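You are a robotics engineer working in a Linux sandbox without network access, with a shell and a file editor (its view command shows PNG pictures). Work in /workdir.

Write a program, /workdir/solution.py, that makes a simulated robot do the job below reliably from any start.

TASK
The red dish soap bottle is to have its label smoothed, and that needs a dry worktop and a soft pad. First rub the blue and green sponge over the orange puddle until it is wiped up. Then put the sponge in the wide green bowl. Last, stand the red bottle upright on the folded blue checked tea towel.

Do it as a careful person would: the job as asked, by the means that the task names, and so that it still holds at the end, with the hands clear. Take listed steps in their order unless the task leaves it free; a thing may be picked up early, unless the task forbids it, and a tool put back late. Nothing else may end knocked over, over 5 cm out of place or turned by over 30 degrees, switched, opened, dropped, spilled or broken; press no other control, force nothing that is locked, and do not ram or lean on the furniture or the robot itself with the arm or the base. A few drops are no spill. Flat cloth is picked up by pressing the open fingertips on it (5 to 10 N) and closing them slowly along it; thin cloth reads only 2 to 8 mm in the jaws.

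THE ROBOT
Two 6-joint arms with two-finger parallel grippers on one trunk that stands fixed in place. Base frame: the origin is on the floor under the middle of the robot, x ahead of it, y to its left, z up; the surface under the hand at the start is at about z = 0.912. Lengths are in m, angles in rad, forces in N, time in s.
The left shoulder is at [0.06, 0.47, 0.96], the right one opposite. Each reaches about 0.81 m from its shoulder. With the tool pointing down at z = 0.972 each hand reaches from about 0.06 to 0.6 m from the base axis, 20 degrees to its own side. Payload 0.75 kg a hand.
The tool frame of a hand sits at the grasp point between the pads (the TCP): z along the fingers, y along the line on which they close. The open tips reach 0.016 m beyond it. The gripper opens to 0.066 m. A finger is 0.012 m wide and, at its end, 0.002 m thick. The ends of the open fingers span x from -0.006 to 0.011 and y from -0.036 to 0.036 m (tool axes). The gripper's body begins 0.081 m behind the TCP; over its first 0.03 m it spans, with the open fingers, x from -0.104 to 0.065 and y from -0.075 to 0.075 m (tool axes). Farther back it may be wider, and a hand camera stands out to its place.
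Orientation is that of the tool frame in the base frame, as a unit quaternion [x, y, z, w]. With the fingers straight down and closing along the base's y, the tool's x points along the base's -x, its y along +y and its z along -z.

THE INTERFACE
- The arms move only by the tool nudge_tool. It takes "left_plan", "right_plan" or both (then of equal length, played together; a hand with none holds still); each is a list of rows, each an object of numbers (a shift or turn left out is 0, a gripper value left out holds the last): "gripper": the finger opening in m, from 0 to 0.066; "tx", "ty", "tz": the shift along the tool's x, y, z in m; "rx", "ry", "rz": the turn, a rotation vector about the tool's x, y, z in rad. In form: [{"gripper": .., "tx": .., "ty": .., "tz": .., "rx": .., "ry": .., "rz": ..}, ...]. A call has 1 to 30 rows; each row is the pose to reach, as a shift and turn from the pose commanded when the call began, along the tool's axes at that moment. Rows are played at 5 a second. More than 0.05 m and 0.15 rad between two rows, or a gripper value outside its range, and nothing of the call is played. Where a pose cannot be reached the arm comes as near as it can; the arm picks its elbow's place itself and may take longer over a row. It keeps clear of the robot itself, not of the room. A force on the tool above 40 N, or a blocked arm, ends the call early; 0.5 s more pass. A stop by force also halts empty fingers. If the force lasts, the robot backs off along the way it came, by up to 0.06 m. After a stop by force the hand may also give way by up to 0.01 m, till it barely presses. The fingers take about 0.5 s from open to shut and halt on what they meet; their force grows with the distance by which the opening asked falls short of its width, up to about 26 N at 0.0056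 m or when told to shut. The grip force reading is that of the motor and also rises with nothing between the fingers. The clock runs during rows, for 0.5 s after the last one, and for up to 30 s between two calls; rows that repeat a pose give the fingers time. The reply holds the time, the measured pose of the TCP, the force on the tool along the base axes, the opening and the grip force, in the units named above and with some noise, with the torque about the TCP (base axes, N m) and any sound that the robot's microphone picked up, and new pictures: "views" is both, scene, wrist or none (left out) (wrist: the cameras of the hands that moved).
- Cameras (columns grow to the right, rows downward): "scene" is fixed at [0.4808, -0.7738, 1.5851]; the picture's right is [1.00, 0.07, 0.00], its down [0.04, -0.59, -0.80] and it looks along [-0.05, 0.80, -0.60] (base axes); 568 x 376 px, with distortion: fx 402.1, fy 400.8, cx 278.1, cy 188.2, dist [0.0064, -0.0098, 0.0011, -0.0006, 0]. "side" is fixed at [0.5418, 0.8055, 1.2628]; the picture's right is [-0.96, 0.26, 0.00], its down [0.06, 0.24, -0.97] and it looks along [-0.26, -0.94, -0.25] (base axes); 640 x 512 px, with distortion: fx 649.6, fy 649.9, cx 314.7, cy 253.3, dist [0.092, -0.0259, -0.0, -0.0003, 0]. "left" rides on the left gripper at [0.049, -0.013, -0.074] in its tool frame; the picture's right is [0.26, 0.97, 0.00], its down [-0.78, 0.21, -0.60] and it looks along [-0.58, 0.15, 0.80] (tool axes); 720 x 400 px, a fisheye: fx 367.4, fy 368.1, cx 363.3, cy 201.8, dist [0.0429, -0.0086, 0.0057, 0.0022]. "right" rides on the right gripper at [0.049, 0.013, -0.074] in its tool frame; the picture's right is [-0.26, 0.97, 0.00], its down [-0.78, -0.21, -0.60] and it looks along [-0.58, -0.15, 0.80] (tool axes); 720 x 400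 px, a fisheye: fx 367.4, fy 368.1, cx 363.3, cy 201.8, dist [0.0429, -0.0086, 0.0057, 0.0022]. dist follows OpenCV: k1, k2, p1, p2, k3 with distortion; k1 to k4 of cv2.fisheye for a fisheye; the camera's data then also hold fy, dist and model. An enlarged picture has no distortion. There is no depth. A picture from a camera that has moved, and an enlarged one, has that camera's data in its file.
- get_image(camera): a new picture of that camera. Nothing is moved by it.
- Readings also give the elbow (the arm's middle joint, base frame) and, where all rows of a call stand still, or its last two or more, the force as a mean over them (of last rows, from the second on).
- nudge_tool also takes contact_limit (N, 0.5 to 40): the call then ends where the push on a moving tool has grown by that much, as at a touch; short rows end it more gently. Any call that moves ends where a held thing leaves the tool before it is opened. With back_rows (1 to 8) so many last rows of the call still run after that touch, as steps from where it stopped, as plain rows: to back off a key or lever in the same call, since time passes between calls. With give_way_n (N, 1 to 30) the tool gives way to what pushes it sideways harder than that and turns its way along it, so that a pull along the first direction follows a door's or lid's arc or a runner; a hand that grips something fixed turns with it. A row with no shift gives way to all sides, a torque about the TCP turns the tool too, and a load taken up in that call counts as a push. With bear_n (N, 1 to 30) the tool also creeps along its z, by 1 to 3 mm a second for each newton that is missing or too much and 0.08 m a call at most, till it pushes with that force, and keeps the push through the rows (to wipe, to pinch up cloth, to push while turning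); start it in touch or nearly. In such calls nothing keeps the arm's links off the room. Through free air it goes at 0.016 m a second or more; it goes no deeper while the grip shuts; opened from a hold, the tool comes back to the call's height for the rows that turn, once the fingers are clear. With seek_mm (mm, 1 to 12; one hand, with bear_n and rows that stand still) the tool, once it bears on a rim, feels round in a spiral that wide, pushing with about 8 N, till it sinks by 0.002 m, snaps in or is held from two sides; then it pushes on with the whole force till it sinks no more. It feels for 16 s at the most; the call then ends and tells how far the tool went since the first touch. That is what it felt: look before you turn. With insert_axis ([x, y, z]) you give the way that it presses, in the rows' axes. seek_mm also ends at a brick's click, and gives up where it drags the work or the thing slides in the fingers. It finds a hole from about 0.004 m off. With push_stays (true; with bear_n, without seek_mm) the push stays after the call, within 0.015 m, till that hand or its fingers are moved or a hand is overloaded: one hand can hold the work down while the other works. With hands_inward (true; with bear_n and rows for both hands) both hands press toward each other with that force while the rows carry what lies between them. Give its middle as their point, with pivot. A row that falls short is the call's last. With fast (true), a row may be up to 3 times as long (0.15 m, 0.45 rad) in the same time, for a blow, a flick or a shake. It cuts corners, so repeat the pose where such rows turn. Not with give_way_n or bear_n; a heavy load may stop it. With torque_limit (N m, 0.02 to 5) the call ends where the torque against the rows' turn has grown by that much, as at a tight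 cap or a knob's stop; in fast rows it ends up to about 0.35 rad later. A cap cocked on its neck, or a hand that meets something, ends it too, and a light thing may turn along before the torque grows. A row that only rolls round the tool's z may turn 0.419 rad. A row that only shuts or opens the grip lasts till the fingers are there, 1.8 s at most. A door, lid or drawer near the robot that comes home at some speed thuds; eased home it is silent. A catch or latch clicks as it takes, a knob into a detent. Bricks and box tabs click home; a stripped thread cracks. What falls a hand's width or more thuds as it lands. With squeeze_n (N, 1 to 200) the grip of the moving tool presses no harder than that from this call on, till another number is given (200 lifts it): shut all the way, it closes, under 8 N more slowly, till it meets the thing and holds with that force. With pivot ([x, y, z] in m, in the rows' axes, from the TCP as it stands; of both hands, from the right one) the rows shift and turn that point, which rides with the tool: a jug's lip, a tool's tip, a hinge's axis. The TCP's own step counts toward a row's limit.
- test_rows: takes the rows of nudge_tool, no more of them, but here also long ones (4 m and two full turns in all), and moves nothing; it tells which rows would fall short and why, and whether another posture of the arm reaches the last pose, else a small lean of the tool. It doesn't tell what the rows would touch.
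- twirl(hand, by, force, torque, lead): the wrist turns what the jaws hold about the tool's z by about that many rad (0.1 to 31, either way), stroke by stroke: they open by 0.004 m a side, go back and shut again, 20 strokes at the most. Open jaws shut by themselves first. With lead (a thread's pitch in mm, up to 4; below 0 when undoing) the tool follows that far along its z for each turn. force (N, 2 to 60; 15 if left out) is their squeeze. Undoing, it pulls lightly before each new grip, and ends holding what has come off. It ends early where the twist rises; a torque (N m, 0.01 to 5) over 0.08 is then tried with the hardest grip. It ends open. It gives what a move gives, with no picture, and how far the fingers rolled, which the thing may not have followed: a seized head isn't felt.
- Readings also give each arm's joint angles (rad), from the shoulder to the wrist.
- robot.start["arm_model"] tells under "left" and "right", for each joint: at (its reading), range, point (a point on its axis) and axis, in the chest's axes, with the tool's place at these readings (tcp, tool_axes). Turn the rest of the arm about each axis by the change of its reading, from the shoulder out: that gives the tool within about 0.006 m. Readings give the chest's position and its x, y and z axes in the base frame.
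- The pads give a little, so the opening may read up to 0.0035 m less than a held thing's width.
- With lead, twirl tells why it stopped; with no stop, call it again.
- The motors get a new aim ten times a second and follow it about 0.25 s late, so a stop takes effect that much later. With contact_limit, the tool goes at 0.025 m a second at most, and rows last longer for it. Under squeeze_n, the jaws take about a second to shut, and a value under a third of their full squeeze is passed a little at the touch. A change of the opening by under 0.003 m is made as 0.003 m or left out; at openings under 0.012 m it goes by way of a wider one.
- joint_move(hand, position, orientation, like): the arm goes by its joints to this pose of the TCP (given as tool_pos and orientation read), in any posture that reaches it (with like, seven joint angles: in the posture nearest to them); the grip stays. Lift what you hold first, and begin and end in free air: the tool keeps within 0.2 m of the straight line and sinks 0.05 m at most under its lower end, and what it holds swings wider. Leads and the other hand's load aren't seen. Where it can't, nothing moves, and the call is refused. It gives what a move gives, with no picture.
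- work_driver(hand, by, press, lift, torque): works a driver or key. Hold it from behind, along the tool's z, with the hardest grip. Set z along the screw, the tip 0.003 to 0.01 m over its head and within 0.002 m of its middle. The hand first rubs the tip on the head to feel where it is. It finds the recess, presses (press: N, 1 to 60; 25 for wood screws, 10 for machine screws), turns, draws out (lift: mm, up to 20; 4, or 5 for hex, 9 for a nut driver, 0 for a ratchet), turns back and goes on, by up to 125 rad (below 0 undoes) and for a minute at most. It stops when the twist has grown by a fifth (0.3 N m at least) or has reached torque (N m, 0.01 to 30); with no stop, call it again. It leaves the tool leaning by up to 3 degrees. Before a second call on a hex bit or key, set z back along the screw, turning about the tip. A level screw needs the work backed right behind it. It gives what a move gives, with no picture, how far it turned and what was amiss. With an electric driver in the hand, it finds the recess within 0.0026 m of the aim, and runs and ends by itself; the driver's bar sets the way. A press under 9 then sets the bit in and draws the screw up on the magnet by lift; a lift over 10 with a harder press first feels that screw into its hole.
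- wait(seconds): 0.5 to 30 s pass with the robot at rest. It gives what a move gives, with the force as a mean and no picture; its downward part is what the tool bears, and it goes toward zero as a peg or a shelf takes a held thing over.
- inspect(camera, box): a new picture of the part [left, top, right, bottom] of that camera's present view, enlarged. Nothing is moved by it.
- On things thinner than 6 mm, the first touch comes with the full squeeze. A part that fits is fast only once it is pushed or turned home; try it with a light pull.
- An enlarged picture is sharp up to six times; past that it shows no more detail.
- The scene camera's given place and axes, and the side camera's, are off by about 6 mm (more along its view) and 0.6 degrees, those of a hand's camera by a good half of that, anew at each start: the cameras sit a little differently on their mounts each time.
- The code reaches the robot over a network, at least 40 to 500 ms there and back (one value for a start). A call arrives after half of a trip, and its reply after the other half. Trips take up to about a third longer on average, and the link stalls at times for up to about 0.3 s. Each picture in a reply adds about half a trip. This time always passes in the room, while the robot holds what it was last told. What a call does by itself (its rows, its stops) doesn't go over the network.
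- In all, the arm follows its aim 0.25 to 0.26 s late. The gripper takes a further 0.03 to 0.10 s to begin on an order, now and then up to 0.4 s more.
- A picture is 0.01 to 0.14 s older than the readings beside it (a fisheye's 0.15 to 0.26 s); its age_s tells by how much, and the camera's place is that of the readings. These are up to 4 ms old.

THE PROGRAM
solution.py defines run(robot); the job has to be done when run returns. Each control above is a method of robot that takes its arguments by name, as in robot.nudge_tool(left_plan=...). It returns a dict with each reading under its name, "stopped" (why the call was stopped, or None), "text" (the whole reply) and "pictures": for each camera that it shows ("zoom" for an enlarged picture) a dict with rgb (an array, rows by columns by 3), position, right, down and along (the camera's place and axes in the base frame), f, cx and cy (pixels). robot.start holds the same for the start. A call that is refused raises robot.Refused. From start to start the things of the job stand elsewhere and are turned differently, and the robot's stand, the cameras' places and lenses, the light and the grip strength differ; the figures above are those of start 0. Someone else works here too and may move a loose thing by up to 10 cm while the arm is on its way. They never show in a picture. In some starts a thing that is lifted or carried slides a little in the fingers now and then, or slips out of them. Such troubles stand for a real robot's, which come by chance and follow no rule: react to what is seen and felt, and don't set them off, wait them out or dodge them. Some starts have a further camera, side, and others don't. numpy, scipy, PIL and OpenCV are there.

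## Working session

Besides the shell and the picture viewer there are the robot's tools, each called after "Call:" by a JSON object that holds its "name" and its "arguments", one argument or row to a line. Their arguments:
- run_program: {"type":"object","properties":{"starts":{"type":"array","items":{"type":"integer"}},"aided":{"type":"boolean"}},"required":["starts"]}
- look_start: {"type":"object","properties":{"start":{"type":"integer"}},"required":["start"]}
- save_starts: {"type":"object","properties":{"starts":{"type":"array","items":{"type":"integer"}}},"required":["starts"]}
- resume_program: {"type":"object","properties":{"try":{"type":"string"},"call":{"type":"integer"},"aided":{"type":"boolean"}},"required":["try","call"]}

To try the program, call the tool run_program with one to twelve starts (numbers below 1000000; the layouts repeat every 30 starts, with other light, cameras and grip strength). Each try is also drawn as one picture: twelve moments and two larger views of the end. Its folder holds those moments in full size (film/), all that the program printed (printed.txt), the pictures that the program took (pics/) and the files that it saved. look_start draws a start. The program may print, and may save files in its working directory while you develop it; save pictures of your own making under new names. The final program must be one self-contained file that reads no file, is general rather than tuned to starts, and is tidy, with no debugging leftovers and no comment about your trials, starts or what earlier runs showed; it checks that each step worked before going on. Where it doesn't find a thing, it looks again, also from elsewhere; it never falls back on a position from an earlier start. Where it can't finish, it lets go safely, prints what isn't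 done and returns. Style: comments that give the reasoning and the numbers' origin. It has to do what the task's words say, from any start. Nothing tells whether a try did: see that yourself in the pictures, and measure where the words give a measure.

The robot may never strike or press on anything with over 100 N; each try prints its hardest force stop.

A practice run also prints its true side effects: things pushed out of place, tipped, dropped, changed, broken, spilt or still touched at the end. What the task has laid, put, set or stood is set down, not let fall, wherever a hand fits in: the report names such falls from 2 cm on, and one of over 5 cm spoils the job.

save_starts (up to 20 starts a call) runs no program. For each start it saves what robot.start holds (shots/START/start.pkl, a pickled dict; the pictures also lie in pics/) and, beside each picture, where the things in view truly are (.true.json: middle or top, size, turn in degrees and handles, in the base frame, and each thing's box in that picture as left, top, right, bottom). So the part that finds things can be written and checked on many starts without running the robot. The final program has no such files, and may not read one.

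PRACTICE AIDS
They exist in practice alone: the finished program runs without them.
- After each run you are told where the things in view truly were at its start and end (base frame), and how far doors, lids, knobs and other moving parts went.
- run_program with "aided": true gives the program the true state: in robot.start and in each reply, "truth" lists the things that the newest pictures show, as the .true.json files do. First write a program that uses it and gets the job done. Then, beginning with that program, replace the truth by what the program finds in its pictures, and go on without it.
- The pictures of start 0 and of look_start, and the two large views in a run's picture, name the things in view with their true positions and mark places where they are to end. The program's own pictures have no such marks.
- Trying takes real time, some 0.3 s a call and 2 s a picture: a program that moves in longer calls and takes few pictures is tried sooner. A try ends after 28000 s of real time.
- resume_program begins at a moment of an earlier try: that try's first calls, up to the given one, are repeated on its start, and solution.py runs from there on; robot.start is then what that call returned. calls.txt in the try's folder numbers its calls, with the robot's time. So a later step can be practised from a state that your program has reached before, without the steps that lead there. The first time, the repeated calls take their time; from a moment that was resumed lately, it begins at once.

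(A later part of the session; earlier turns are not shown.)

View /workdir/dev/b.png

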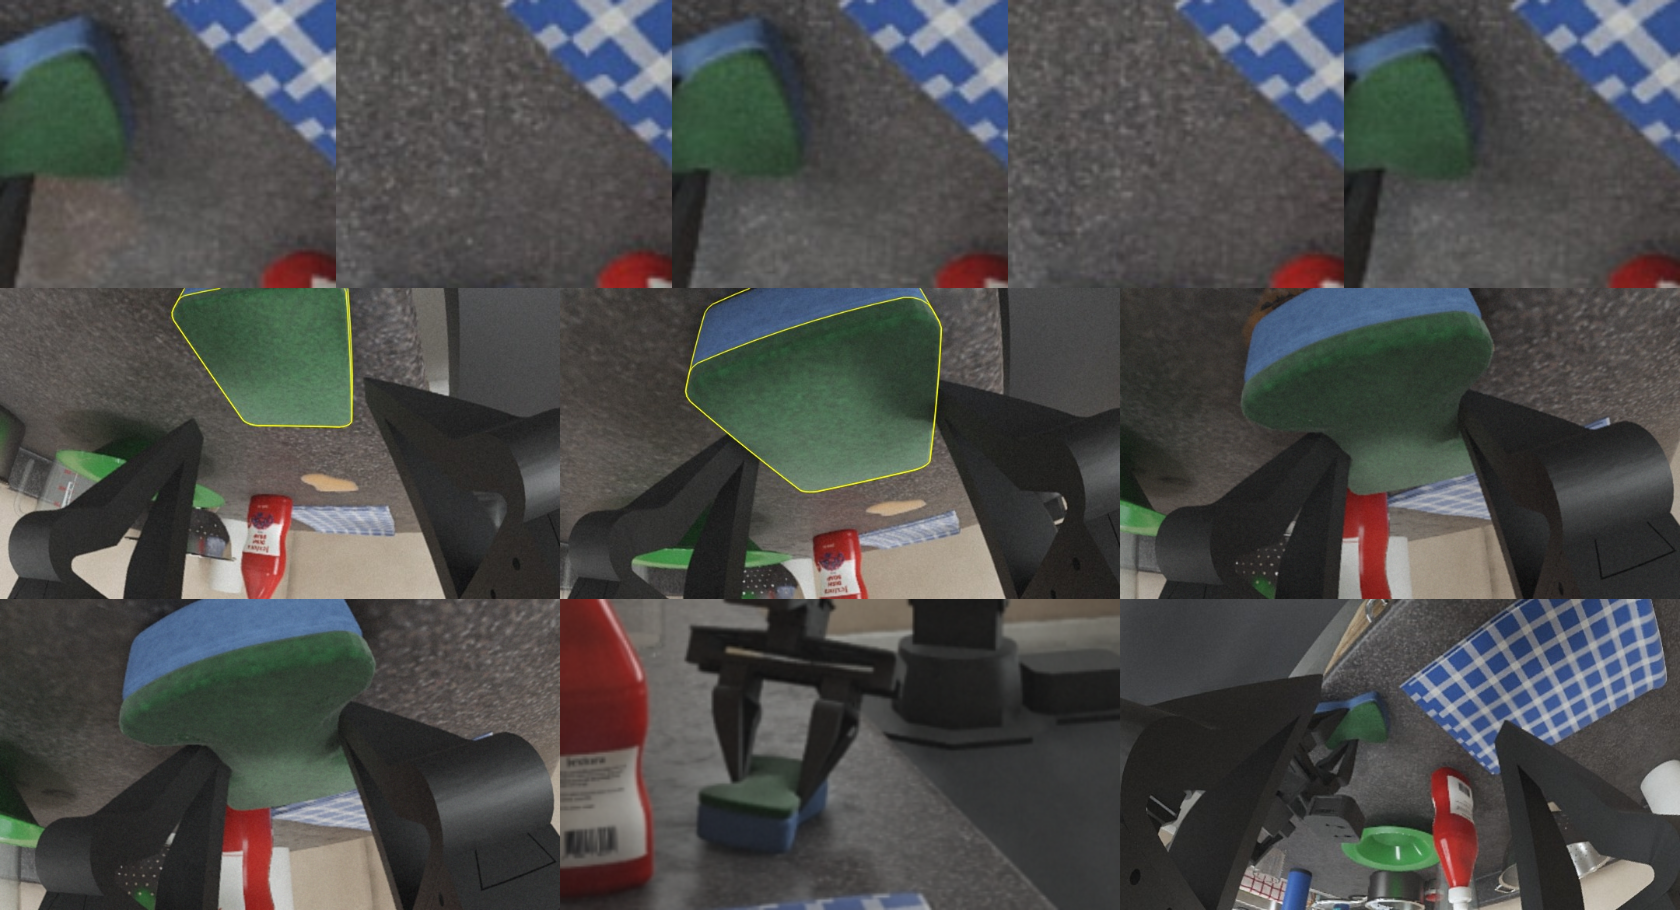

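```bash
cd /workdir && ls && cat dev/build.sh && cat dev/src/a_geometry.py && cat dev/src/b_vision.py
```

```text
dev
pics
runs
shots
solution.py
start0
#!/bin/bash
# build.sh [final]: join the sources; "final" drops the debug lines.
cd /workdir
if [ "$1" = final ]; then cat dev/src/[a-d]_*.py | grep -v '#D$' > solution.py
else cat dev/src/[a-d]_*.py dev/src/z_debug.py > solution.py; fi
python3 -m py_compile solution.py && rm -rf __pycache__ && wc -l solution.py
import itertools
import re
from typing import NamedTuple

import cv2
import numpy as np
from scipy.optimize import least_squares
from scipy.spatial import KDTree
from scipy.spatial.transform import Rotation

# ---------------------------------------------------------------------------------------------
# Dimensions (m). The robot's come from its data sheet and arm model, the things' were measured
# in pictures. Where a thing stands is always found anew.
# ---------------------------------------------------------------------------------------------
TABLE = 0.912
UP = np.array([0.0, 0.0, 1.0])
SHOULDER = {"left": np.array([0.06, 0.47, 0.96]), "right": np.array([0.06, -0.47, 0.96])}
UPPER_ARM, FOREARM, HAND = 0.3058, 0.300, 0.1997
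OPEN = 0.066

SPONGE_L, SPONGE_W, SPONGE_H, SPONGE_PAD, SPONGE_CORNER = 0.0935, 0.063, 0.029, 0.0045, 0.008
BOWL_R, BOWL_H, BOWL_FOOT_R, BOWL_FLOOR = 0.114, 0.045, 0.05, 0.008
# The towel lies 3 mm thick, but its fold stands higher.
TOWEL_L, TOWEL_W, TOWEL_H, TOWEL_FOLD = 0.325, 0.23, 0.003, 0.016
# The red part of the bottle as ovals: height, half width, half thickness, squareness.
BOTTLE = np.array([[0.004, 0.038, 0.023, 2.6], [0.107, 0.039, 0.024, 2.6], [0.122, 0.039, 0.024, 2.6],
                   [0.133, 0.0376, 0.023, 2.5], [0.1876, 0.014, 0.014, 2.0]])
NECK_R, CAP_R, NOZZLE_R, CAP_LOW, CAP_HIGH, BOTTLE_H = 0.0128, 0.0151, 0.0095, 0.195, 0.210, 0.225


def turn(axis, angle):
    return Rotation.from_euler(axis, angle).as_matrix()


def from_vector(rotation_vector):
    return Rotation.from_rotvec(rotation_vector).as_matrix()


def to_vector(rotation):
    return Rotation.from_matrix(rotation).as_rotvec()


def unit(v):
    return v / np.maximum(np.linalg.norm(v, axis=-1, keepdims=True), 1e-12)


def level(angle):
    return np.array([np.cos(angle), np.sin(angle), 0.0])


def bearing(v):
    return float(np.arctan2(v[1], v[0]))


def at_height(point, height):
    """The point of the same x and y that lies `height` over the worktop."""
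    return np.array([point[0], point[1], TABLE + height])


def apart(a, b):
    """Distance along the worktop."""
    return float(np.hypot(a[0] - b[0], a[1] - b[1]))


def box(xs, ys, zs):
    return np.stack(np.meshgrid(xs, ys, zs, indexing="ij"), axis=-1).reshape(-1, 3).astype(float)


def oval(z, a, b, squareness=2.0, n=32):
    """A level superellipse."""
    t = np.arange(n) * 2 * np.pi / n
    ring = np.c_[np.cos(t), np.sin(t)]
    return np.c_[np.sign(ring) * abs(ring) ** (2 / squareness) * [a, b], np.full(n, z)]


def rounded_rectangle(length, width, corner, z):
    t = (np.arange(24) + 0.5) * 2 * np.pi / 24
    centres = np.c_[np.sign(np.cos(t)) * (length / 2 - corner), np.sign(np.sin(t)) * (width / 2 - corner)]
    return np.c_[centres + corner * np.c_[np.cos(t), np.sin(t)], np.full(24, z)]


def hull_of(xy):
    return xy[cv2.convexHull(xy.astype(np.float32), returnPoints=False).ravel()]


def beyond_hull(hull, xy):
    """How far each point lies outside a convex outline (negative: inside)."""
    edges = np.roll(hull, -1, axis=0) - hull
    normals = unit(np.c_[edges[:, 1], -edges[:, 0]])
    return (xy @ normals.T - (hull * normals).sum(axis=1)).max(axis=1)


# ---------------------------------------------------------------------------------------------
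# Pictures
# ---------------------------------------------------------------------------------------------
class View:
    """A picture, its camera, its colour maps, and the bodies that stand in its way."""

    def __init__(self, picture, pose=None):
        self.rgb = picture["rgb"]
        self.height, self.width = self.rgb.shape[:2]
        self.focal = np.array([picture["f"], picture.get("fy", picture["f"])], float)
        self.middle = np.array([picture["cx"], picture["cy"]], float)
        self.fisheye = picture.get("model") == "fisheye"
        self.dist = np.array(picture.get("dist", np.zeros(5)), float)
        self.position, self.axes = pose or self.given_pose(picture)
        self.screens = []
        self.smooth = smooth = cv2.GaussianBlur(self.rgb.astype(np.float32), (0, 0), 0.8)
        # Worktop and robot are grey and fill most of the darker half: they give the colour cast.
        sample = smooth[::6, ::6].reshape(-1, 3) + 1
        grey = sample.mean(axis=1)
        dull = (np.ptp(sample, axis=1) < 0.35 * grey) & (grey < np.percentile(grey, 70))
        cast = np.median(sample[dull] / grey[dull, None], axis=0) if dull.sum() > 100 else np.ones(3)
        red, green, blue = np.moveaxis(smooth / cast.astype(np.float32), 2, 0)
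        self.light = (red + green + blue) / 3
        # Signed maps for finding edges, in grey levels.
        self.greenness = green - np.maximum(red, blue)
        self.coolness = np.maximum(green, blue) - red
        self.redness = red - np.maximum(green, blue)
        # Masks by ratios, which don't depend on the light's strength. Typical ratios: pad 0.18
        # and bowl 0.4 green, bottle 0.6 red, puddle 0.24 red and 0.5 against blue, worktop 0.
        red_ratio = self.redness / (red + 10)
        self.green = self.greenness > 0.075 * (green + 10)
        self.blue = (blue - red > 0.17 * (blue + 10)) & (blue > green)
        self.red = (red_ratio > 0.4) & (green - blue < 0.15 * red)
        self.orange = (red_ratio > 0.07) & (green - blue > 0.09 * (red + 10)) & (red - blue > 0.22 * (red + 10))

    @staticmethod
    def given_pose(picture):
        axes = np.array([picture["right"], picture["down"], picture["along"]], float).T
        return np.array(picture["position"], float), Rotation.from_matrix(axes).as_matrix()

    def flat(self, points):
        """Points in the distortion-free image plane, where straight edges stay straight."""
        local = (np.atleast_2d(points) - self.position) @ self.axes
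        return local[:, :2] / np.maximum(local[:, 2:], 0.003)

    def pixels(self, xy):
        k = self.dist
        r2 = (xy ** 2).sum(axis=-1, keepdims=True)
        if self.fisheye:
            r = np.sqrt(r2) + 1e-9
            t = np.arctan(r)
            xy = xy / r * t * (1 + k[0] * t ** 2 + k[1] * t ** 4 + k[2] * t ** 6 + k[3] * t ** 8)
        else:
            # The polynomial folds back far outside the picture, so it is held at its rim's value.
            r2 = np.minimum(r2, 1.5)
            x, y = xy[..., :1], xy[..., 1:]
            skew = np.concatenate([2 * k[2] * x * y + k[3] * (r2 + 2 * x * x),
                                   2 * k[3] * x * y + k[2] * (r2 + 2 * y * y)], axis=-1)
            xy = xy * (1 + k[0] * r2 + k[1] * r2 ** 2 + k[4] * r2 ** 3) + skew * (r2 < 1.5)
        return xy * self.focal + self.middle

    def project(self, points):
        return self.pixels(self.flat(points))

    def read(self, image, uv):
        """The image's values at pixels of any array shape; zero outside the picture."""
        maps = np.clip(uv, -9, 9999).astype(np.float32).reshape(-1, uv.shape[-2], 2)
        values = cv2.remap(image.astype(np.float32, copy=False), maps, None, cv2.INTER_LINEAR)
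        return values.reshape(uv.shape[:-1] + image.shape[2:])

    def framed(self, uv):
        return (uv > 2).all(axis=1) & (uv < [self.width - 3, self.height - 3]).all(axis=1)

    def open_at(self, xy, distance, margin=0.0):
        """Which image-plane points, at that distance, lie in the picture and behind no screen."""
        free = self.framed(self.pixels(xy))
        for body in self.screens:
            if ((body - self.position) @ self.axes[:, 2]).max() < 0.01:
                continue
            nearest = np.linalg.norm(body - self.position, axis=1).min()
            outline = hull_of(self.flat(body))
            near = free & (distance > nearest)
            near &= (xy > outline.min(axis=0) - margin).all(axis=1) & (xy < outline.max(axis=0) + margin).all(axis=1)
            if len(outline) > 2 and near.any():
                free[near] = beyond_hull(outline, xy[near]) > margin
        return free

    def sees(self, points):
        points = np.atleast_2d(points)
        return self.open_at(self.flat(points), np.linalg.norm(points - self.position, axis=1))

    def covers(self, body, points, margin=0.0):
        """Which points appear within the outline of a convex body, grown by `margin` m."""
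        reach = np.linalg.norm(body.mean(axis=0) - self.position)
        return beyond_hull(hull_of(self.flat(body)), self.flat(points)) < margin / reach


class Plan:
    """A picture redrawn from above, for things of a known height over the worktop."""

    CELL = 0.004
    # All of the worktop that either hand can reach.
    X, Y = np.arange(0.15, 0.88, CELL), np.arange(-0.62, 0.66, CELL)

    def __init__(self, view, height):
        x, y = np.meshgrid(self.X, self.Y, indexing="ij")
        self.view, self.shape = view, x.shape
        self.points = np.c_[x.ravel(), y.ravel(), np.full(x.size, TABLE + height)]
        self.uv = view.project(self.points).reshape(self.shape + (2,))
        self.seen = view.sees(self.points).reshape(self.shape)

    def draw(self, mask):
        return self.view.read(mask, self.uv)

    def within(self, body, margin):
        return self.view.covers(body, self.points, margin).reshape(self.shape)

    def best_match(self, inside, outside, depth_of, size, rim, yaws):
        """Slide a shape over the plan: `inside` votes within it, `outside` in a rim round it.

        Returns the score (1 at best), the place and the yaw.
        """
        n = int((size / 2 + rim) / self.CELL) + 1
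        x, y = np.mgrid[-n:n + 1, -n:n + 1] * self.CELL
        inside, outside = inside.astype(np.float32), outside.astype(np.float32)
        best = (-np.inf, None, 0.0)
        for yaw in yaws:
            depth = depth_of(x * np.cos(yaw) + y * np.sin(yaw), y * np.cos(yaw) - x * np.sin(yaw))
            body, band = (depth > 0).astype(np.float32), ((depth <= 0) & (depth > -rim)).astype(np.float32)
            score = cv2.filter2D(inside, -1, body / body.sum(), borderType=cv2.BORDER_CONSTANT)
            score += cv2.filter2D(outside, -1, band / band.sum(), borderType=cv2.BORDER_CONSTANT)
            if score.max() > best[0]:
                best = (float(score.max()), self.points[score.argmax()], yaw)
        return best


def rectangle_depth(length, width):
    return lambda x, y: np.minimum(length / 2 - abs(x), width / 2 - abs(y))


class Part(NamedTuple):
    """A convex body whose outline shows in a picture, except where it runs within `covers`."""
    body: np.ndarray
    # A map that drops by at least `contrast` at the outline, or a colour picture that changes so.
    feature: np.ndarray
    contrast: float
    covers: list = []


def edge_points(view, part, reach, count=64):
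    """Search across a part's expected outline, `reach` pixels either way, for its edge.

    Returns the edge points in the image plane, and how many places were open to view.
    """
    body, feature, contrast, covers = part
    outline = hull_of(view.flat(body))
    sides = np.roll(outline, -1, axis=0) - outline
    ends = np.cumsum(np.linalg.norm(sides, axis=1))
    along = (np.arange(count) + 0.5) * ends[-1] / count
    side = np.searchsorted(ends, along)
    tangent = unit(sides[side])
    xy = outline[side] + sides[side] - tangent * (ends[side] - along)[:, None]
    # A pixel of a fisheye covers more of the image plane the farther out it lies.
    normal = np.c_[tangent[:, 1], -tangent[:, 0]]
    pixel = 1e-4 / np.linalg.norm(view.pixels(xy + 1e-4 * normal) - view.pixels(xy), axis=1)[:, None]
    steps = np.arange(-reach - 2, reach + 2.1, 0.5)
    lines = xy[:, None] + steps[:, None] * (normal * pixel)[:, None]
    profile = sum(view.read(feature, view.pixels(lines + k * (tangent * pixel)[:, None])) for k in (-1, 0, 1)) / 3
    drop = profile[:, :-8] + profile[:, 2:-6] - profile[:, 6:-2] - profile[:, 8:]
    if feature.ndim == 3:
        drop = np.linalg.norm(drop, axis=2)
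    at = (drop * (1 - 0.4 * (steps[4:-4] / reach) ** 2)).argmax(axis=1)
    rows = np.arange(count)
    found = lines[rows, at + 4]
    distance, margin = np.linalg.norm(body.mean(axis=0) - view.position), 4 / view.focal[0]
    is_open = view.open_at(xy, distance, margin)
    for other in covers:
        is_open &= beyond_hull(hull_of(view.flat(other)), xy) > 0
    good = is_open & view.open_at(found, distance, margin) & (drop[rows, at] / 2 > contrast)
    return found[good], int(is_open.sum())


def fit_outline(view, parts, guess, spread, reaches):
    """Fit a model's outlines to the picture's edges.

    parts(x) lists the model's parts for the parameters x, and `spread` is how far each parameter
    may be from `guess`. Returns x and the share of the open outline that lies on an edge.
    """
    guess, spread = np.asarray(guess, float), np.asarray(spread, float)
    x, share = guess, 0.0
    for reach in reaches:
        edges = [edge_points(view, part, reach) for part in parts(x)]
        if sum(len(found) for found, _ in edges) < 10:
            return x, 0.0

        def misses(scaled):
            return view.focal[0] * np.concatenate([beyond_hull(hull_of(view.flat(part.body)), found)
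                                                   for part, (found, _) in zip(parts(guess + scaled * spread), edges)])

        def residuals(scaled):
            # A logarithmic loss, so that edges of other things hardly count.
            soft = max(1.0, reach / 5)
            miss = misses(scaled) / soft
            return np.r_[np.sign(miss) * np.sqrt(np.log1p(miss ** 2)) * 0.7, scaled]

        scaled = least_squares(residuals, (x - guess) / spread, method="lm", max_nfev=120, xtol=1e-3, ftol=1e-3).x
        x = guess + scaled * spread
        share = float((abs(misses(scaled)) < 2.5).sum() / max(20, sum(n for _, n in edges)))
    return x, share


# ---------------------------------------------------------------------------------------------
# The things
# ---------------------------------------------------------------------------------------------
class Thing:
    """Where something stands: the middle of its underside, its axes, and how well that fitted."""

    def __init__(self, place, yaw=0.0, fit=1.0, lean=(0.0, 0.0)):
        self.place, self.yaw, self.fit, self.lean = np.array(place, float), float(yaw), fit, np.array(lean)
        self.axes = from_vector([lean[0], lean[1], 0.0]) @ turn("z", yaw)

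    def put(self, points):
        return self.place + points @ self.axes.T


def slab(low, high):
    return np.vstack([rounded_rectangle(SPONGE_L, SPONGE_W, SPONGE_CORNER, z) for z in (low, high)])


def ovals(rows):
    return np.vstack([oval(*row) for row in rows])


SPONGE_BODY, PAD_BODY = slab(0.0, SPONGE_H), slab(SPONGE_H - SPONGE_PAD, SPONGE_H)
BOWL_BODY = ovals([(BOWL_H, BOWL_R, BOWL_R, 2.0, 48), (0.0, BOWL_FOOT_R, BOWL_FOOT_R)])
# Belly, shoulder, neck, cap and nozzle overlap, as each has to be convex.
BOTTLE_PIECES = [ovals(BOTTLE[:3]), ovals(BOTTLE[1:5]),
                 ovals([(CAP_LOW - 0.015, NECK_R, NECK_R), (CAP_LOW + 0.005, NECK_R, NECK_R)]),
                 ovals([(CAP_LOW, CAP_R, CAP_R), (CAP_HIGH, CAP_R, CAP_R)]),
                 ovals([(CAP_LOW + 0.005, NOZZLE_R, NOZZLE_R), (BOTTLE_H - 0.004, NOZZLE_R, NOZZLE_R),
                        (BOTTLE_H, NOZZLE_R - 0.002, NOZZLE_R - 0.002)])]
BOTTLE_BODY = np.vstack(BOTTLE_PIECES)


def find_bowl(view):
    plan = Plan(view, BOWL_H)
    green = plan.draw(view.green)
    score, place, _ = plan.best_match(green - 0.5 * (1 - green) * plan.seen, -green,
                                      lambda x, y: BOWL_R - np.hypot(x, y), 2 * BOWL_R, 0.02, [0.0])
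    if score < 0.3:
        return None
    x, share = fit_outline(view, lambda x: [Part(Thing(at_height(x, 0)).put(BOWL_BODY), view.greenness, 12)],
                           place[:2], [0.02, 0.02], [6, 3])
    return Thing(at_height(x, 0), fit=share) if share > 0.3 else Thing(at_height(place, 0), fit=share)


def sponge_parts(view, sponge):
    return [Part(sponge.put(PAD_BODY), view.greenness, 4), Part(sponge.put(SPONGE_BODY), view.coolness, 6)]


def find_sponge(view, bowl, height=0.0):
    """The sponge, `height` over the worktop: a pad-sized green patch that isn't part of the bowl."""
    plan = Plan(view, height + SPONGE_H - SPONGE_PAD / 2)
    counts = ~plan.within(bowl.put(BOWL_BODY), 0.004) if bowl else np.ones(plan.shape, bool)
    green = plan.draw(view.green) * counts
    score, place, yaw = plan.best_match(green - 0.5 * (1 - green) * (plan.seen & counts), -green,
                                        rectangle_depth(SPONGE_L, SPONGE_W), np.hypot(SPONGE_L, SPONGE_W),
                                        0.012, np.radians(np.arange(0, 180, 10)))
    if score < 0.35:
        return None
    x, share = fit_outline(view, lambda x: sponge_parts(view, Thing(at_height(x, height), x[2])),
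                           [place[0], place[1], yaw], [0.01, 0.01, 0.3], [6, 4, 3])
    return Thing(at_height(x, height), x[2], share)


def refine_sponge(view, sponge, shift=0.008, lean=0.06, reaches=(24, 14, 8, 4, 3)):
    """The sponge's whole pose from a hand's camera, in the terms of that arm's readings.

    The hand leans by up to 6 degrees from its reading, so the sponge seems to lean the other way.
    """
    x, share = fit_outline(view, lambda x: sponge_parts(view, Thing(x[:3], x[3], lean=x[4:])),
                           [*sponge.place, sponge.yaw, *sponge.lean], [shift] * 3 + [0.15, lean, lean], reaches)
    return Thing(x[:3], x[3], share, x[4:])


def find_towel(view):
    """The checked towel: a rectangle of its size in which blue and white alternate."""
    plan = Plan(view, TOWEL_H)
    blue = plan.draw(view.blue)
    cloth = cv2.morphologyEx((blue > 0.5).astype(np.uint8), cv2.MORPH_CLOSE, np.ones((7, 7), np.uint8)) > 0
    # Over one repeat of the check (3.6 cm) its white pales the blue; plain blue things stay deep.
    cloth &= cv2.blur(plan.draw(view.coolness), (9, 9)) < 0.65 * cv2.blur(plan.draw(view.light), (9, 9))
    score, place, yaw = plan.best_match(cloth - 1.0 * (~cloth & plan.seen), -1.0 * cloth,
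                                        rectangle_depth(TOWEL_L, TOWEL_W), np.hypot(TOWEL_L, TOWEL_W),
                                        0.03, np.radians(np.arange(0, 180, 6)))
    return Thing(at_height(place, 0), yaw, score) if score > 0.2 else None


def bottle_score(view, places, yaw):
    """For each place, how much of a standing bottle is red, less the red beside and above it."""
    # The label, between the first two heights, is white.
    heights = np.array([0.015, 0.105, 0.12, 0.135, 0.15, 0.162, 0.174, 0.186])
    across = unit(np.cross(places - view.position, UP))
    facing = (across @ level(yaw))[:, None]
    wide, thick = (np.interp(heights, BOTTLE[:, 0], BOTTLE[:, k]) for k in (1, 2))
    half = np.sqrt((wide * facing) ** 2 + thick ** 2 * (1 - facing ** 2))
    axis = places[:, None] + heights[:, None] * UP
    # A hand's camera has only the bottle's top in its picture.
    shown = view.framed(view.project(axis.reshape(-1, 3))).reshape(len(places), -1)

    def red_at(offsets):
        points = axis + offsets[..., None] * across[:, None]
        red = view.read(view.red, view.project(points.reshape(-1, 3)).reshape(len(places), -1, 2))
        return (red * shown).sum(axis=1) / np.maximum(shown.sum(axis=1), 3)

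    inside = np.mean([red_at(k * half) for k in (-0.75, 0, 0.75)], axis=0)
    beside = np.mean([red_at(k * (half + 0.008)) for k in (-1, 1)], axis=0)
    return inside - beside - 0.3 * view.read(view.red, view.project(places + (CAP_HIGH + 0.005) * UP)[:, None])[:, 0]


def matt_redness(view, place):
    """The redness without the gleams on a bottle at that place, which are up to 6 mm wide."""
    size = int(0.003 * view.focal[0] / np.linalg.norm(place + CAP_LOW * UP - view.position)) * 2 + 3
    return cv2.morphologyEx(view.redness, cv2.MORPH_CLOSE, cv2.getStructuringElement(cv2.MORPH_ELLIPSE, (size, size)))


def bottle_parts(view, redness, bottle):
    belly, shoulder, neck, cap, nozzle = (bottle.put(piece) for piece in BOTTLE_PIECES)
    return [Part(belly, redness, 15, [shoulder]), Part(shoulder, redness, 15, [belly, neck, cap]),
            Part(neck, redness, 15, [shoulder, cap]), Part(cap, view.smooth, 15, [nozzle]),
            Part(nozzle, view.smooth, 15, [cap])]


def find_bottle(view, heights=(0.0,)):
    """The bottle, if it stands upright with its foot at about one of these heights."""
    places = box(Plan.X[::2], Plan.Y[::2], TABLE + np.array(heights))
    places = places[view.read(view.red, view.project(places + 0.17 * UP).reshape(len(Plan.X[::2]), -1, 2)).ravel() > 0.5]
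    places = places[np.linalg.norm(places + CAP_LOW * UP - view.position, axis=1) > 0.06][:30000]
    if not len(places):
        return None
    best, reach = None, 14 if view.fisheye else 6
    for yaw in np.radians([0, 45, 90, 135]):
        scores = bottle_score(view, places, yaw)
        if scores.max() < 0.45:
            continue
        place = places[scores.argmax()]
        redness = matt_redness(view, place)
        x, share = fit_outline(view, lambda x: bottle_parts(view, redness, Thing(x[:3], x[3]))[:4],
                               [*place, yaw], [0.02, 0.02, np.ptp(heights) / 3 + 1e-4, 0.6], [reach, reach * 2 // 3, 3])
        share *= bottle_score(view, x[None, :3], x[3])[0]
        if best is None or share > best.fit:
            best = Thing(x[:3], x[3], share)
    return best if best and best.fit > 0.25 else None


def refine_bottle(view, bottle):
    """The bottle's whole pose from a hand's camera; it is fitted by the cap, which is to be held."""
    def posed(x, fit=1.0):
        return Thing(x[:3] - Thing(np.zeros(3), x[3], lean=x[4:]).put(CAP_LOW * UP), x[3], fit, x[4:])

    redness = matt_redness(view, bottle.place)
    return posed(*fit_outline(view, lambda x: bottle_parts(view, redness, posed(x))[1:],
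                              [*bottle.put(CAP_LOW * UP), bottle.yaw, *bottle.lean],
                              [0.008] * 3 + [0.4, 0.03, 0.03], (20, 12, 7, 4, 3)))


def find_puddle(view):
    """The puddle, with its worktop points: the most vividly orange patch of a puddle's size."""
    plan = Plan(view, 0.0)
    # Red and green blur to orange along the bottle's edge; an opening takes such seams away.
    orange = cv2.morphologyEx(((plan.draw(view.orange) > 0.5) & plan.seen).astype(np.uint8),
                              cv2.MORPH_OPEN, np.ones((3, 3), np.uint8))
    vivid = plan.draw(view.redness / (view.light + 10))
    count, labels = cv2.connectedComponents(orange)
    # The puddle's vividness is 0.3 to 0.5, that of wood up to 0.2, of a dried stain 0.12. Where
    # the bottle mirrors the bowl it looks orange too, but that is over 0.65.
    best, most = None, 0.22
    for label in range(1, count):
        patch = labels == label
        if 0.0008 < patch.sum() * Plan.CELL ** 2 < 0.008 and most < np.percentile(vivid[patch], 70) < 0.62:
            best, most = patch, np.percentile(vivid[patch], 70)
    print('vivid', most) if VERBOSE else 0  #D
    if best is None:
        return None
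    # The fit is the share of its border that is in view: where that is hidden, it may go on.
    border = (cv2.dilate(best.astype(np.uint8), np.ones((5, 5), np.uint8)) > 0) & ~best
    puddle = Thing(plan.points[best.ravel()].mean(axis=0), fit=float(plan.seen[border].mean()))
    puddle.points = plan.points[best.ravel()]
    return puddle


def puddle_offset(view, puddle):
    """From where a camera sees the puddle to where it is known to be, or None if it is hidden.

    The known shape is slid over the picture, so that a part of the puddle is enough.
    """
    plan = Plan(view, 0.0)
    orange = (plan.draw(view.orange) > 0.5) & plan.seen
    near = np.linalg.norm(plan.points - puddle.place, axis=1).reshape(plan.shape) < 0.1
    cells = KDTree(puddle.points[:, :2] - puddle.place[:2])
    score, place, _ = plan.best_match(near * (orange - 0.5 * (plan.seen & ~orange)), -1.0 * orange,
                                      lambda x, y: 0.75 * Plan.CELL - cells.query(np.stack([x, y], axis=-1))[0],
                                      2 * np.linalg.norm(cells.data, axis=1).max() + 0.01, 0.01, [0.0])
    print('puddle offset', score, puddle.place - place)  #D
    return puddle.place - place if score > 0.25 else None
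```

```bash
cd /workdir && cat dev/src/c_arm.py && cat dev/src/z_debug.py && cat dev/log.sh
```

```text
# ---------------------------------------------------------------------------------------------
# The arms
# ---------------------------------------------------------------------------------------------
def tool_axes(heading, tilt):
    """Fingers tilted from straight down toward `heading`, closing level, the camera below them."""
    along = level(heading) * np.sin(tilt) - UP * np.cos(tilt)
    closing = level(heading + np.pi / 2)
    return np.c_[np.cross(closing, along), closing, along]


def beam(a, b, radius):
    across = unit(np.cross(b - a, [0.01, 0.0, 1.0]))
    third = unit(np.cross(b - a, across))
    return np.array([end + radius * (i * across + j * third) for end in (a, b) for i in (-1, 1) for j in (-1, 1)])


# The corners of a finger's end and the slopes of its edges per metre back from it, in tool axes
# with y counted outward from the pad: the camera side, the far side, and the outer edge.
TIP_NEAR, TIP_FAR = np.array([0.0078, 0.0, 0.016]), np.array([-0.0025, 0.0, 0.016])
EDGE_NEAR, EDGE_FAR = np.array([0.172, 0.131, -1.0]), np.array([-0.364, 0.101, -1.0])
EDGE_OUTER = np.array([0.172, 0.535, -1.0])
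FINGER = np.vstack([TIP_NEAR, TIP_FAR, TIP_NEAR + [0, 0.002, 0], TIP_FAR + [0, 0.002, 0],
                    TIP_NEAR + 0.066 * EDGE_NEAR, TIP_FAR + 0.066 * EDGE_FAR,
                    box([-0.02, 0.02], [0.039], [-0.05]), box([-0.02, 0.02], [0.008, 0.036], [-0.075])])
# The rail, the motor block with the wrist, the mount on the far side, and the camera.
HAND_PARTS = [box([-0.025, 0.025], [-0.075, 0.075], [-0.075, -0.10]), box([-0.04, 0.025], [-0.03, 0.03], [-0.10, -0.22]),
              box([-0.11, -0.04], [-0.028, 0.028], [-0.085, -0.135]), box([0.025, 0.066], [-0.028, 0.028], [-0.066, -0.092])]


def fingers(opening):
    return [(FINGER + [0, opening / 2, 0]) * [1, side, 1] for side in (-1, 1)]


def hand_points(opening):
    """Points spread over the hand, in tool axes, for clearances."""
    blends = np.linspace(0, 1, 7)[:, None, None, None]
    points = np.vstack([(blends * part[:, None] + (1 - blends) * part[None]).reshape(-1, 3)
                        for part in fingers(opening) + HAND_PARTS])
    return points[np.unique(np.round(points / 0.008), axis=0, return_index=True)[1]]


def camera_offset(view):
    """How far a hand's camera sits from its given place, from the open fingers' edges in `view`.

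    `view` has its pose in tool axes. The mount differs by some millimetres from start to start,
    which is as much as the play between the sponge and the open fingers.
    """
    edges = [(TIP_NEAR, TIP_FAR, 2), (TIP_FAR, TIP_FAR + 0.036 * EDGE_FAR, 5),
             (TIP_NEAR + [0, 0.001, 0], TIP_NEAR + [0, 0.001, 0] + 0.036 * EDGE_OUTER, 5),
             (TIP_NEAR + 0.008 * EDGE_NEAR, TIP_NEAR + 0.04 * EDGE_NEAR, 3)]
    points, ways = [], []
    for side in (-1, 1):
        for start, end, pieces in edges:
            t = (np.arange(8 * pieces)[:, None] + 0.5) / (8 * pieces)
            points.append((start + (end - start) * t + [0, OPEN / 2, 0]) * [1, side, 1])
            ways.append(np.tile((end - start) * [1, side, 1], (len(t), 1)))
    points, ways = np.vstack(points), np.vstack(ways)
    tangent = unit(view.project(points + 0.01 * ways) - view.project(points))
    offset = np.zeros(3)
    for blur, span, steps in ((2.0, 0.011, 23), (1.2, 0.0015, 9), (1.2, 0.0004, 5)):
        image = cv2.GaussianBlur(np.log(view.rgb.astype(np.float32) + 12), (0, 0), blur)
        tries = offset + box(*[np.linspace(-span, span, steps)] * 3)
        uv = view.project((points - tries[:, None]).reshape(-1, 3)).reshape(len(tries), -1, 2)
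        slope = (view.read(cv2.Sobel(image, cv2.CV_32F, 0, 1, scale=blur / 8), uv) * tangent[:, :1]
                 - view.read(cv2.Sobel(image, cv2.CV_32F, 1, 0, scale=blur / 8), uv) * tangent[:, 1:])
        # Averaging along short pieces cancels the worktop's speckle; strong edges are capped.
        strength = np.linalg.norm(slope.reshape(len(tries), -1, 8, 3).mean(axis=2), axis=2)
        offset = tries[(strength / (strength + 0.12)).mean(axis=1).argmax()]
    return offset


class Arm:
    """One arm: its readings, its geometry, and moves that allow for its joints' friction."""

    # A moving waist, shoulder or elbow trails its command by about this much (rad). Taken a
    # little short of the measured 0.003, 0.014 and 0.011, so that corrections don't overshoot.
    FRICTION = np.array([0.002, 0.011, 0.0085])
    # The wrist stays 1 cm short of the stretched arm, and away from the waist's axis.
    FAR, NEAR = UPPER_ARM + FOREARM - 0.010, 0.10

    def __init__(self, robot, side):
        self.robot, self.side, self.shoulder = robot, side, SHOULDER[side]
        self.lag = np.zeros(3)
        self.update(robot.start)
        picture = robot.start["pictures"][side]
        position, axes = View.given_pose(picture)
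        position, self.camera_axes = (position - self.position) @ self.axes, self.axes.T @ axes
        self.camera_position = position + camera_offset(View(picture, (position, self.camera_axes)))

    def update(self, reply):
        self.position = np.array(reply[self.side + "_tool_pos"], float)
        self.axes = Rotation.from_quat(reply[self.side + "_orientation"]).as_matrix()
        self.opening = reply[self.side + "_gripper_width"]
        self.squeeze = reply[self.side + "_grasp_force"]
        self.elbow = np.array(reply[self.side + "_elbow"], float)

    def put(self, points):
        return self.position + points @ self.axes.T

    def camera_pose(self):
        return self.put(self.camera_position), self.axes @ self.camera_axes

    def bodies(self):
        """The arm as convex bodies in the base frame."""
        wrist = self.position - HAND * self.axes[:, 2]
        return ([self.put(part) for part in fingers(self.opening) + HAND_PARTS]
                + [beam(self.shoulder, self.elbow, 0.045), beam(self.elbow, wrist, 0.035)])

    def joints(self, position, axes):
        """Waist, shoulder and elbow angles for a tool pose, with the elbow up."""
        w = position - HAND * axes[:, 2] - self.shoulder
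        bend = np.arccos(np.clip((w @ w - UPPER_ARM ** 2 - FOREARM ** 2) / (2 * UPPER_ARM * FOREARM), -1, 1))
        dip = -np.arctan2(w[2], np.hypot(w[0], w[1])) - np.arctan2(FOREARM * np.sin(bend), UPPER_ARM + FOREARM * np.cos(bend))
        return np.array([bearing(w), dip, bend])

    def shifted(self, position, axes, change):
        """Where a tool pose goes if waist, shoulder and elbow turn by `change`."""
        def links(q):
            upper, fore = turn("z", q[0]) @ turn("y", q[1]), turn("z", q[0]) @ turn("y", q[1] + q[2])
            return UPPER_ARM * upper[:, 0] + FOREARM * fore[:, 0], fore

        q = self.joints(position, axes)
        (wrist, fore), (new_wrist, new_fore) = links(q), links(q + change)
        new_axes = new_fore @ fore.T @ axes
        return position + new_wrist - wrist + HAND * (new_axes - axes)[:, 2], new_axes

    def reaches(self, position, axes, spare=0.0):
        w = position - HAND * axes[:, 2] - self.shoulder
        return np.linalg.norm(w) < self.FAR - spare and np.hypot(w[0], w[1]) > self.NEAR

    def heading_to(self, point):
        return bearing(point - self.shoulder)

    def line(self, position, axes, step=0.03, start=None, spin=0.11):
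        """Poses along the straight way to a pose, `step` m and `spin` rad apart at most."""
        p0, a0 = start or (self.position, self.axes)
        way = to_vector(a0.T @ axes)
        count = int(max(1, np.ceil(np.linalg.norm(position - p0) / step), np.ceil(np.linalg.norm(way) / spin)))
        return [(p0 + (position - p0) * k / count, a0 @ from_vector(way * k / count)) for k in range(1, count + 1)]

    def follow(self, poses, grip=None, hold=0, **options):
        """Run through tool poses, as they are to be read.

        Returns why it stopped early, or None, and the poses that are left then.
        Rows count from the commanded pose, which leads the reading by the joints' lag. Each row
        leads by the lag that the joints will have on their way to it.
        """
        poses = list(poses) + [poses[-1]] * hold
        for first in range(0, len(poses), 30):
            start_q, start_lag = self.joints(self.position, self.axes), self.lag
            origin, origin_axes = self.shifted(self.position, self.axes, self.lag)
            rows, q, lag = [], start_q, self.lag
            for position, axes in poses[first:first + 30]:
                change = self.joints(position, axes) - q
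                # A joint that is to turn by less than one count of its encoder is left alone.
                moves = abs(change) > 0.0015
                lag, q = np.where(moves, np.sign(change) * self.FRICTION, lag), q + change * moves
                aim, aim_axes = self.shifted(position, axes, lag)
                values = [*(aim - origin) @ origin_axes, *to_vector(origin_axes.T @ aim_axes)]
                rows.append(dict(zip(("tx", "ty", "tz", "rx", "ry", "rz"), map(float, values))))
            if grip is not None:
                rows[0]["gripper"] = grip
            reply = self.robot.nudge_tool(**{self.side + "_plan": rows}, **options)
            self.update(reply)
            trace(self, reply, poses[first:first + 30][-1], options)  #D
            # A joint that didn't budge has used up less of its dead band than was meant.
            turned = self.joints(self.position, self.axes) - start_q
            stuck = abs(turned) < 0.002
            self.lag = np.where(stuck, np.clip(lag + q - start_q - turned, -self.FRICTION, self.FRICTION), lag)
            if reply["stopped"]:
                # A stop makes the measured pose the commanded one.
                self.lag = np.zeros(3)
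                row = re.search(r"row (\d+)", reply["stopped"])
                return reply["stopped"], poses[first + (int(row[1]) - 1 if row else 0):]
        return None, []

    def grip(self, opening, **options):
        """Set the fingers, and give them time to get there."""
        self.follow([(self.position, self.axes)], grip=opening, hold=4, **options)


VERBOSE = False
np.set_printoptions(precision=4, suppress=True, linewidth=220)
def trace(arm, reply, goal, options):
    e = arm.position - goal[0]
    print(f"  [{reply['time']:.1f} {arm.side[0]}] p {arm.position} err {(e*1000).round(1)} rot {np.degrees(to_vector(arm.axes @ goal[1].T)).round(1)} F {reply[arm.side+'_wrist_force']} w {arm.opening} g {reply[arm.side+'_grasp_force']} q {np.round(reply[arm.side+'_joint angles'],2)[[0,1,3,4,5,6]]} {reply['stopped'] or ''} { {k: v for k, v in options.items() if k != 'insert_axis'} or ''}")
    extra = [l for l in reply['text'].split('\n') if not l.startswith(('left', 'right', 'time', 'chest', 'stopped', 'stops so'))]
    if extra: print('     ', ' | '.join(extra)[:300])
def show(name, view, bodies):
    im = view.rgb[:, :, ::-1].copy()
    for b in bodies:
        h = hull_of(view.flat(b)); h2 = np.roll(h, -1, 0)
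        uv = view.pixels((h[:, None] + (h2 - h)[:, None] * np.linspace(0, 1, 8)[:, None]).reshape(-1, 2))
        cv2.polylines(im, [np.clip(uv * 16, -3e4, 3e4).astype(np.int32)], True, (0, 255, 255), 1, cv2.LINE_AA, 4)
    show.n = getattr(show, 'n', 0) + 1
    cv2.imwrite(f'dbg_{show.n:02d}_{name}.jpg', im, [1, 92])
def tell(name, t):
    print(name, None if t is None else f'{t.place} yaw {np.degrees(t.yaw):.1f} lean {np.degrees(t.lean).round(1)} fit {t.fit:.2f}')
#!/bin/bash
# log.sh RUNNUMBER [from-pattern] [to-pattern]: compact log
f=$(ls -d /workdir/runs/$1_*)/printed.txt
grep -v 'stops so far' $f | sed -n "/${2:-.}/,/${3:-NEVERMATCH}/p" | sed -E 's/ +/ /g; s/\[ /[/g; s/ \]/]/g; s/ rot \[[^]]*\]//; s/ q \[[^]]*\]//; s/; the commanded pose is now the measured one//' | cut -c1-${W:-200}
```

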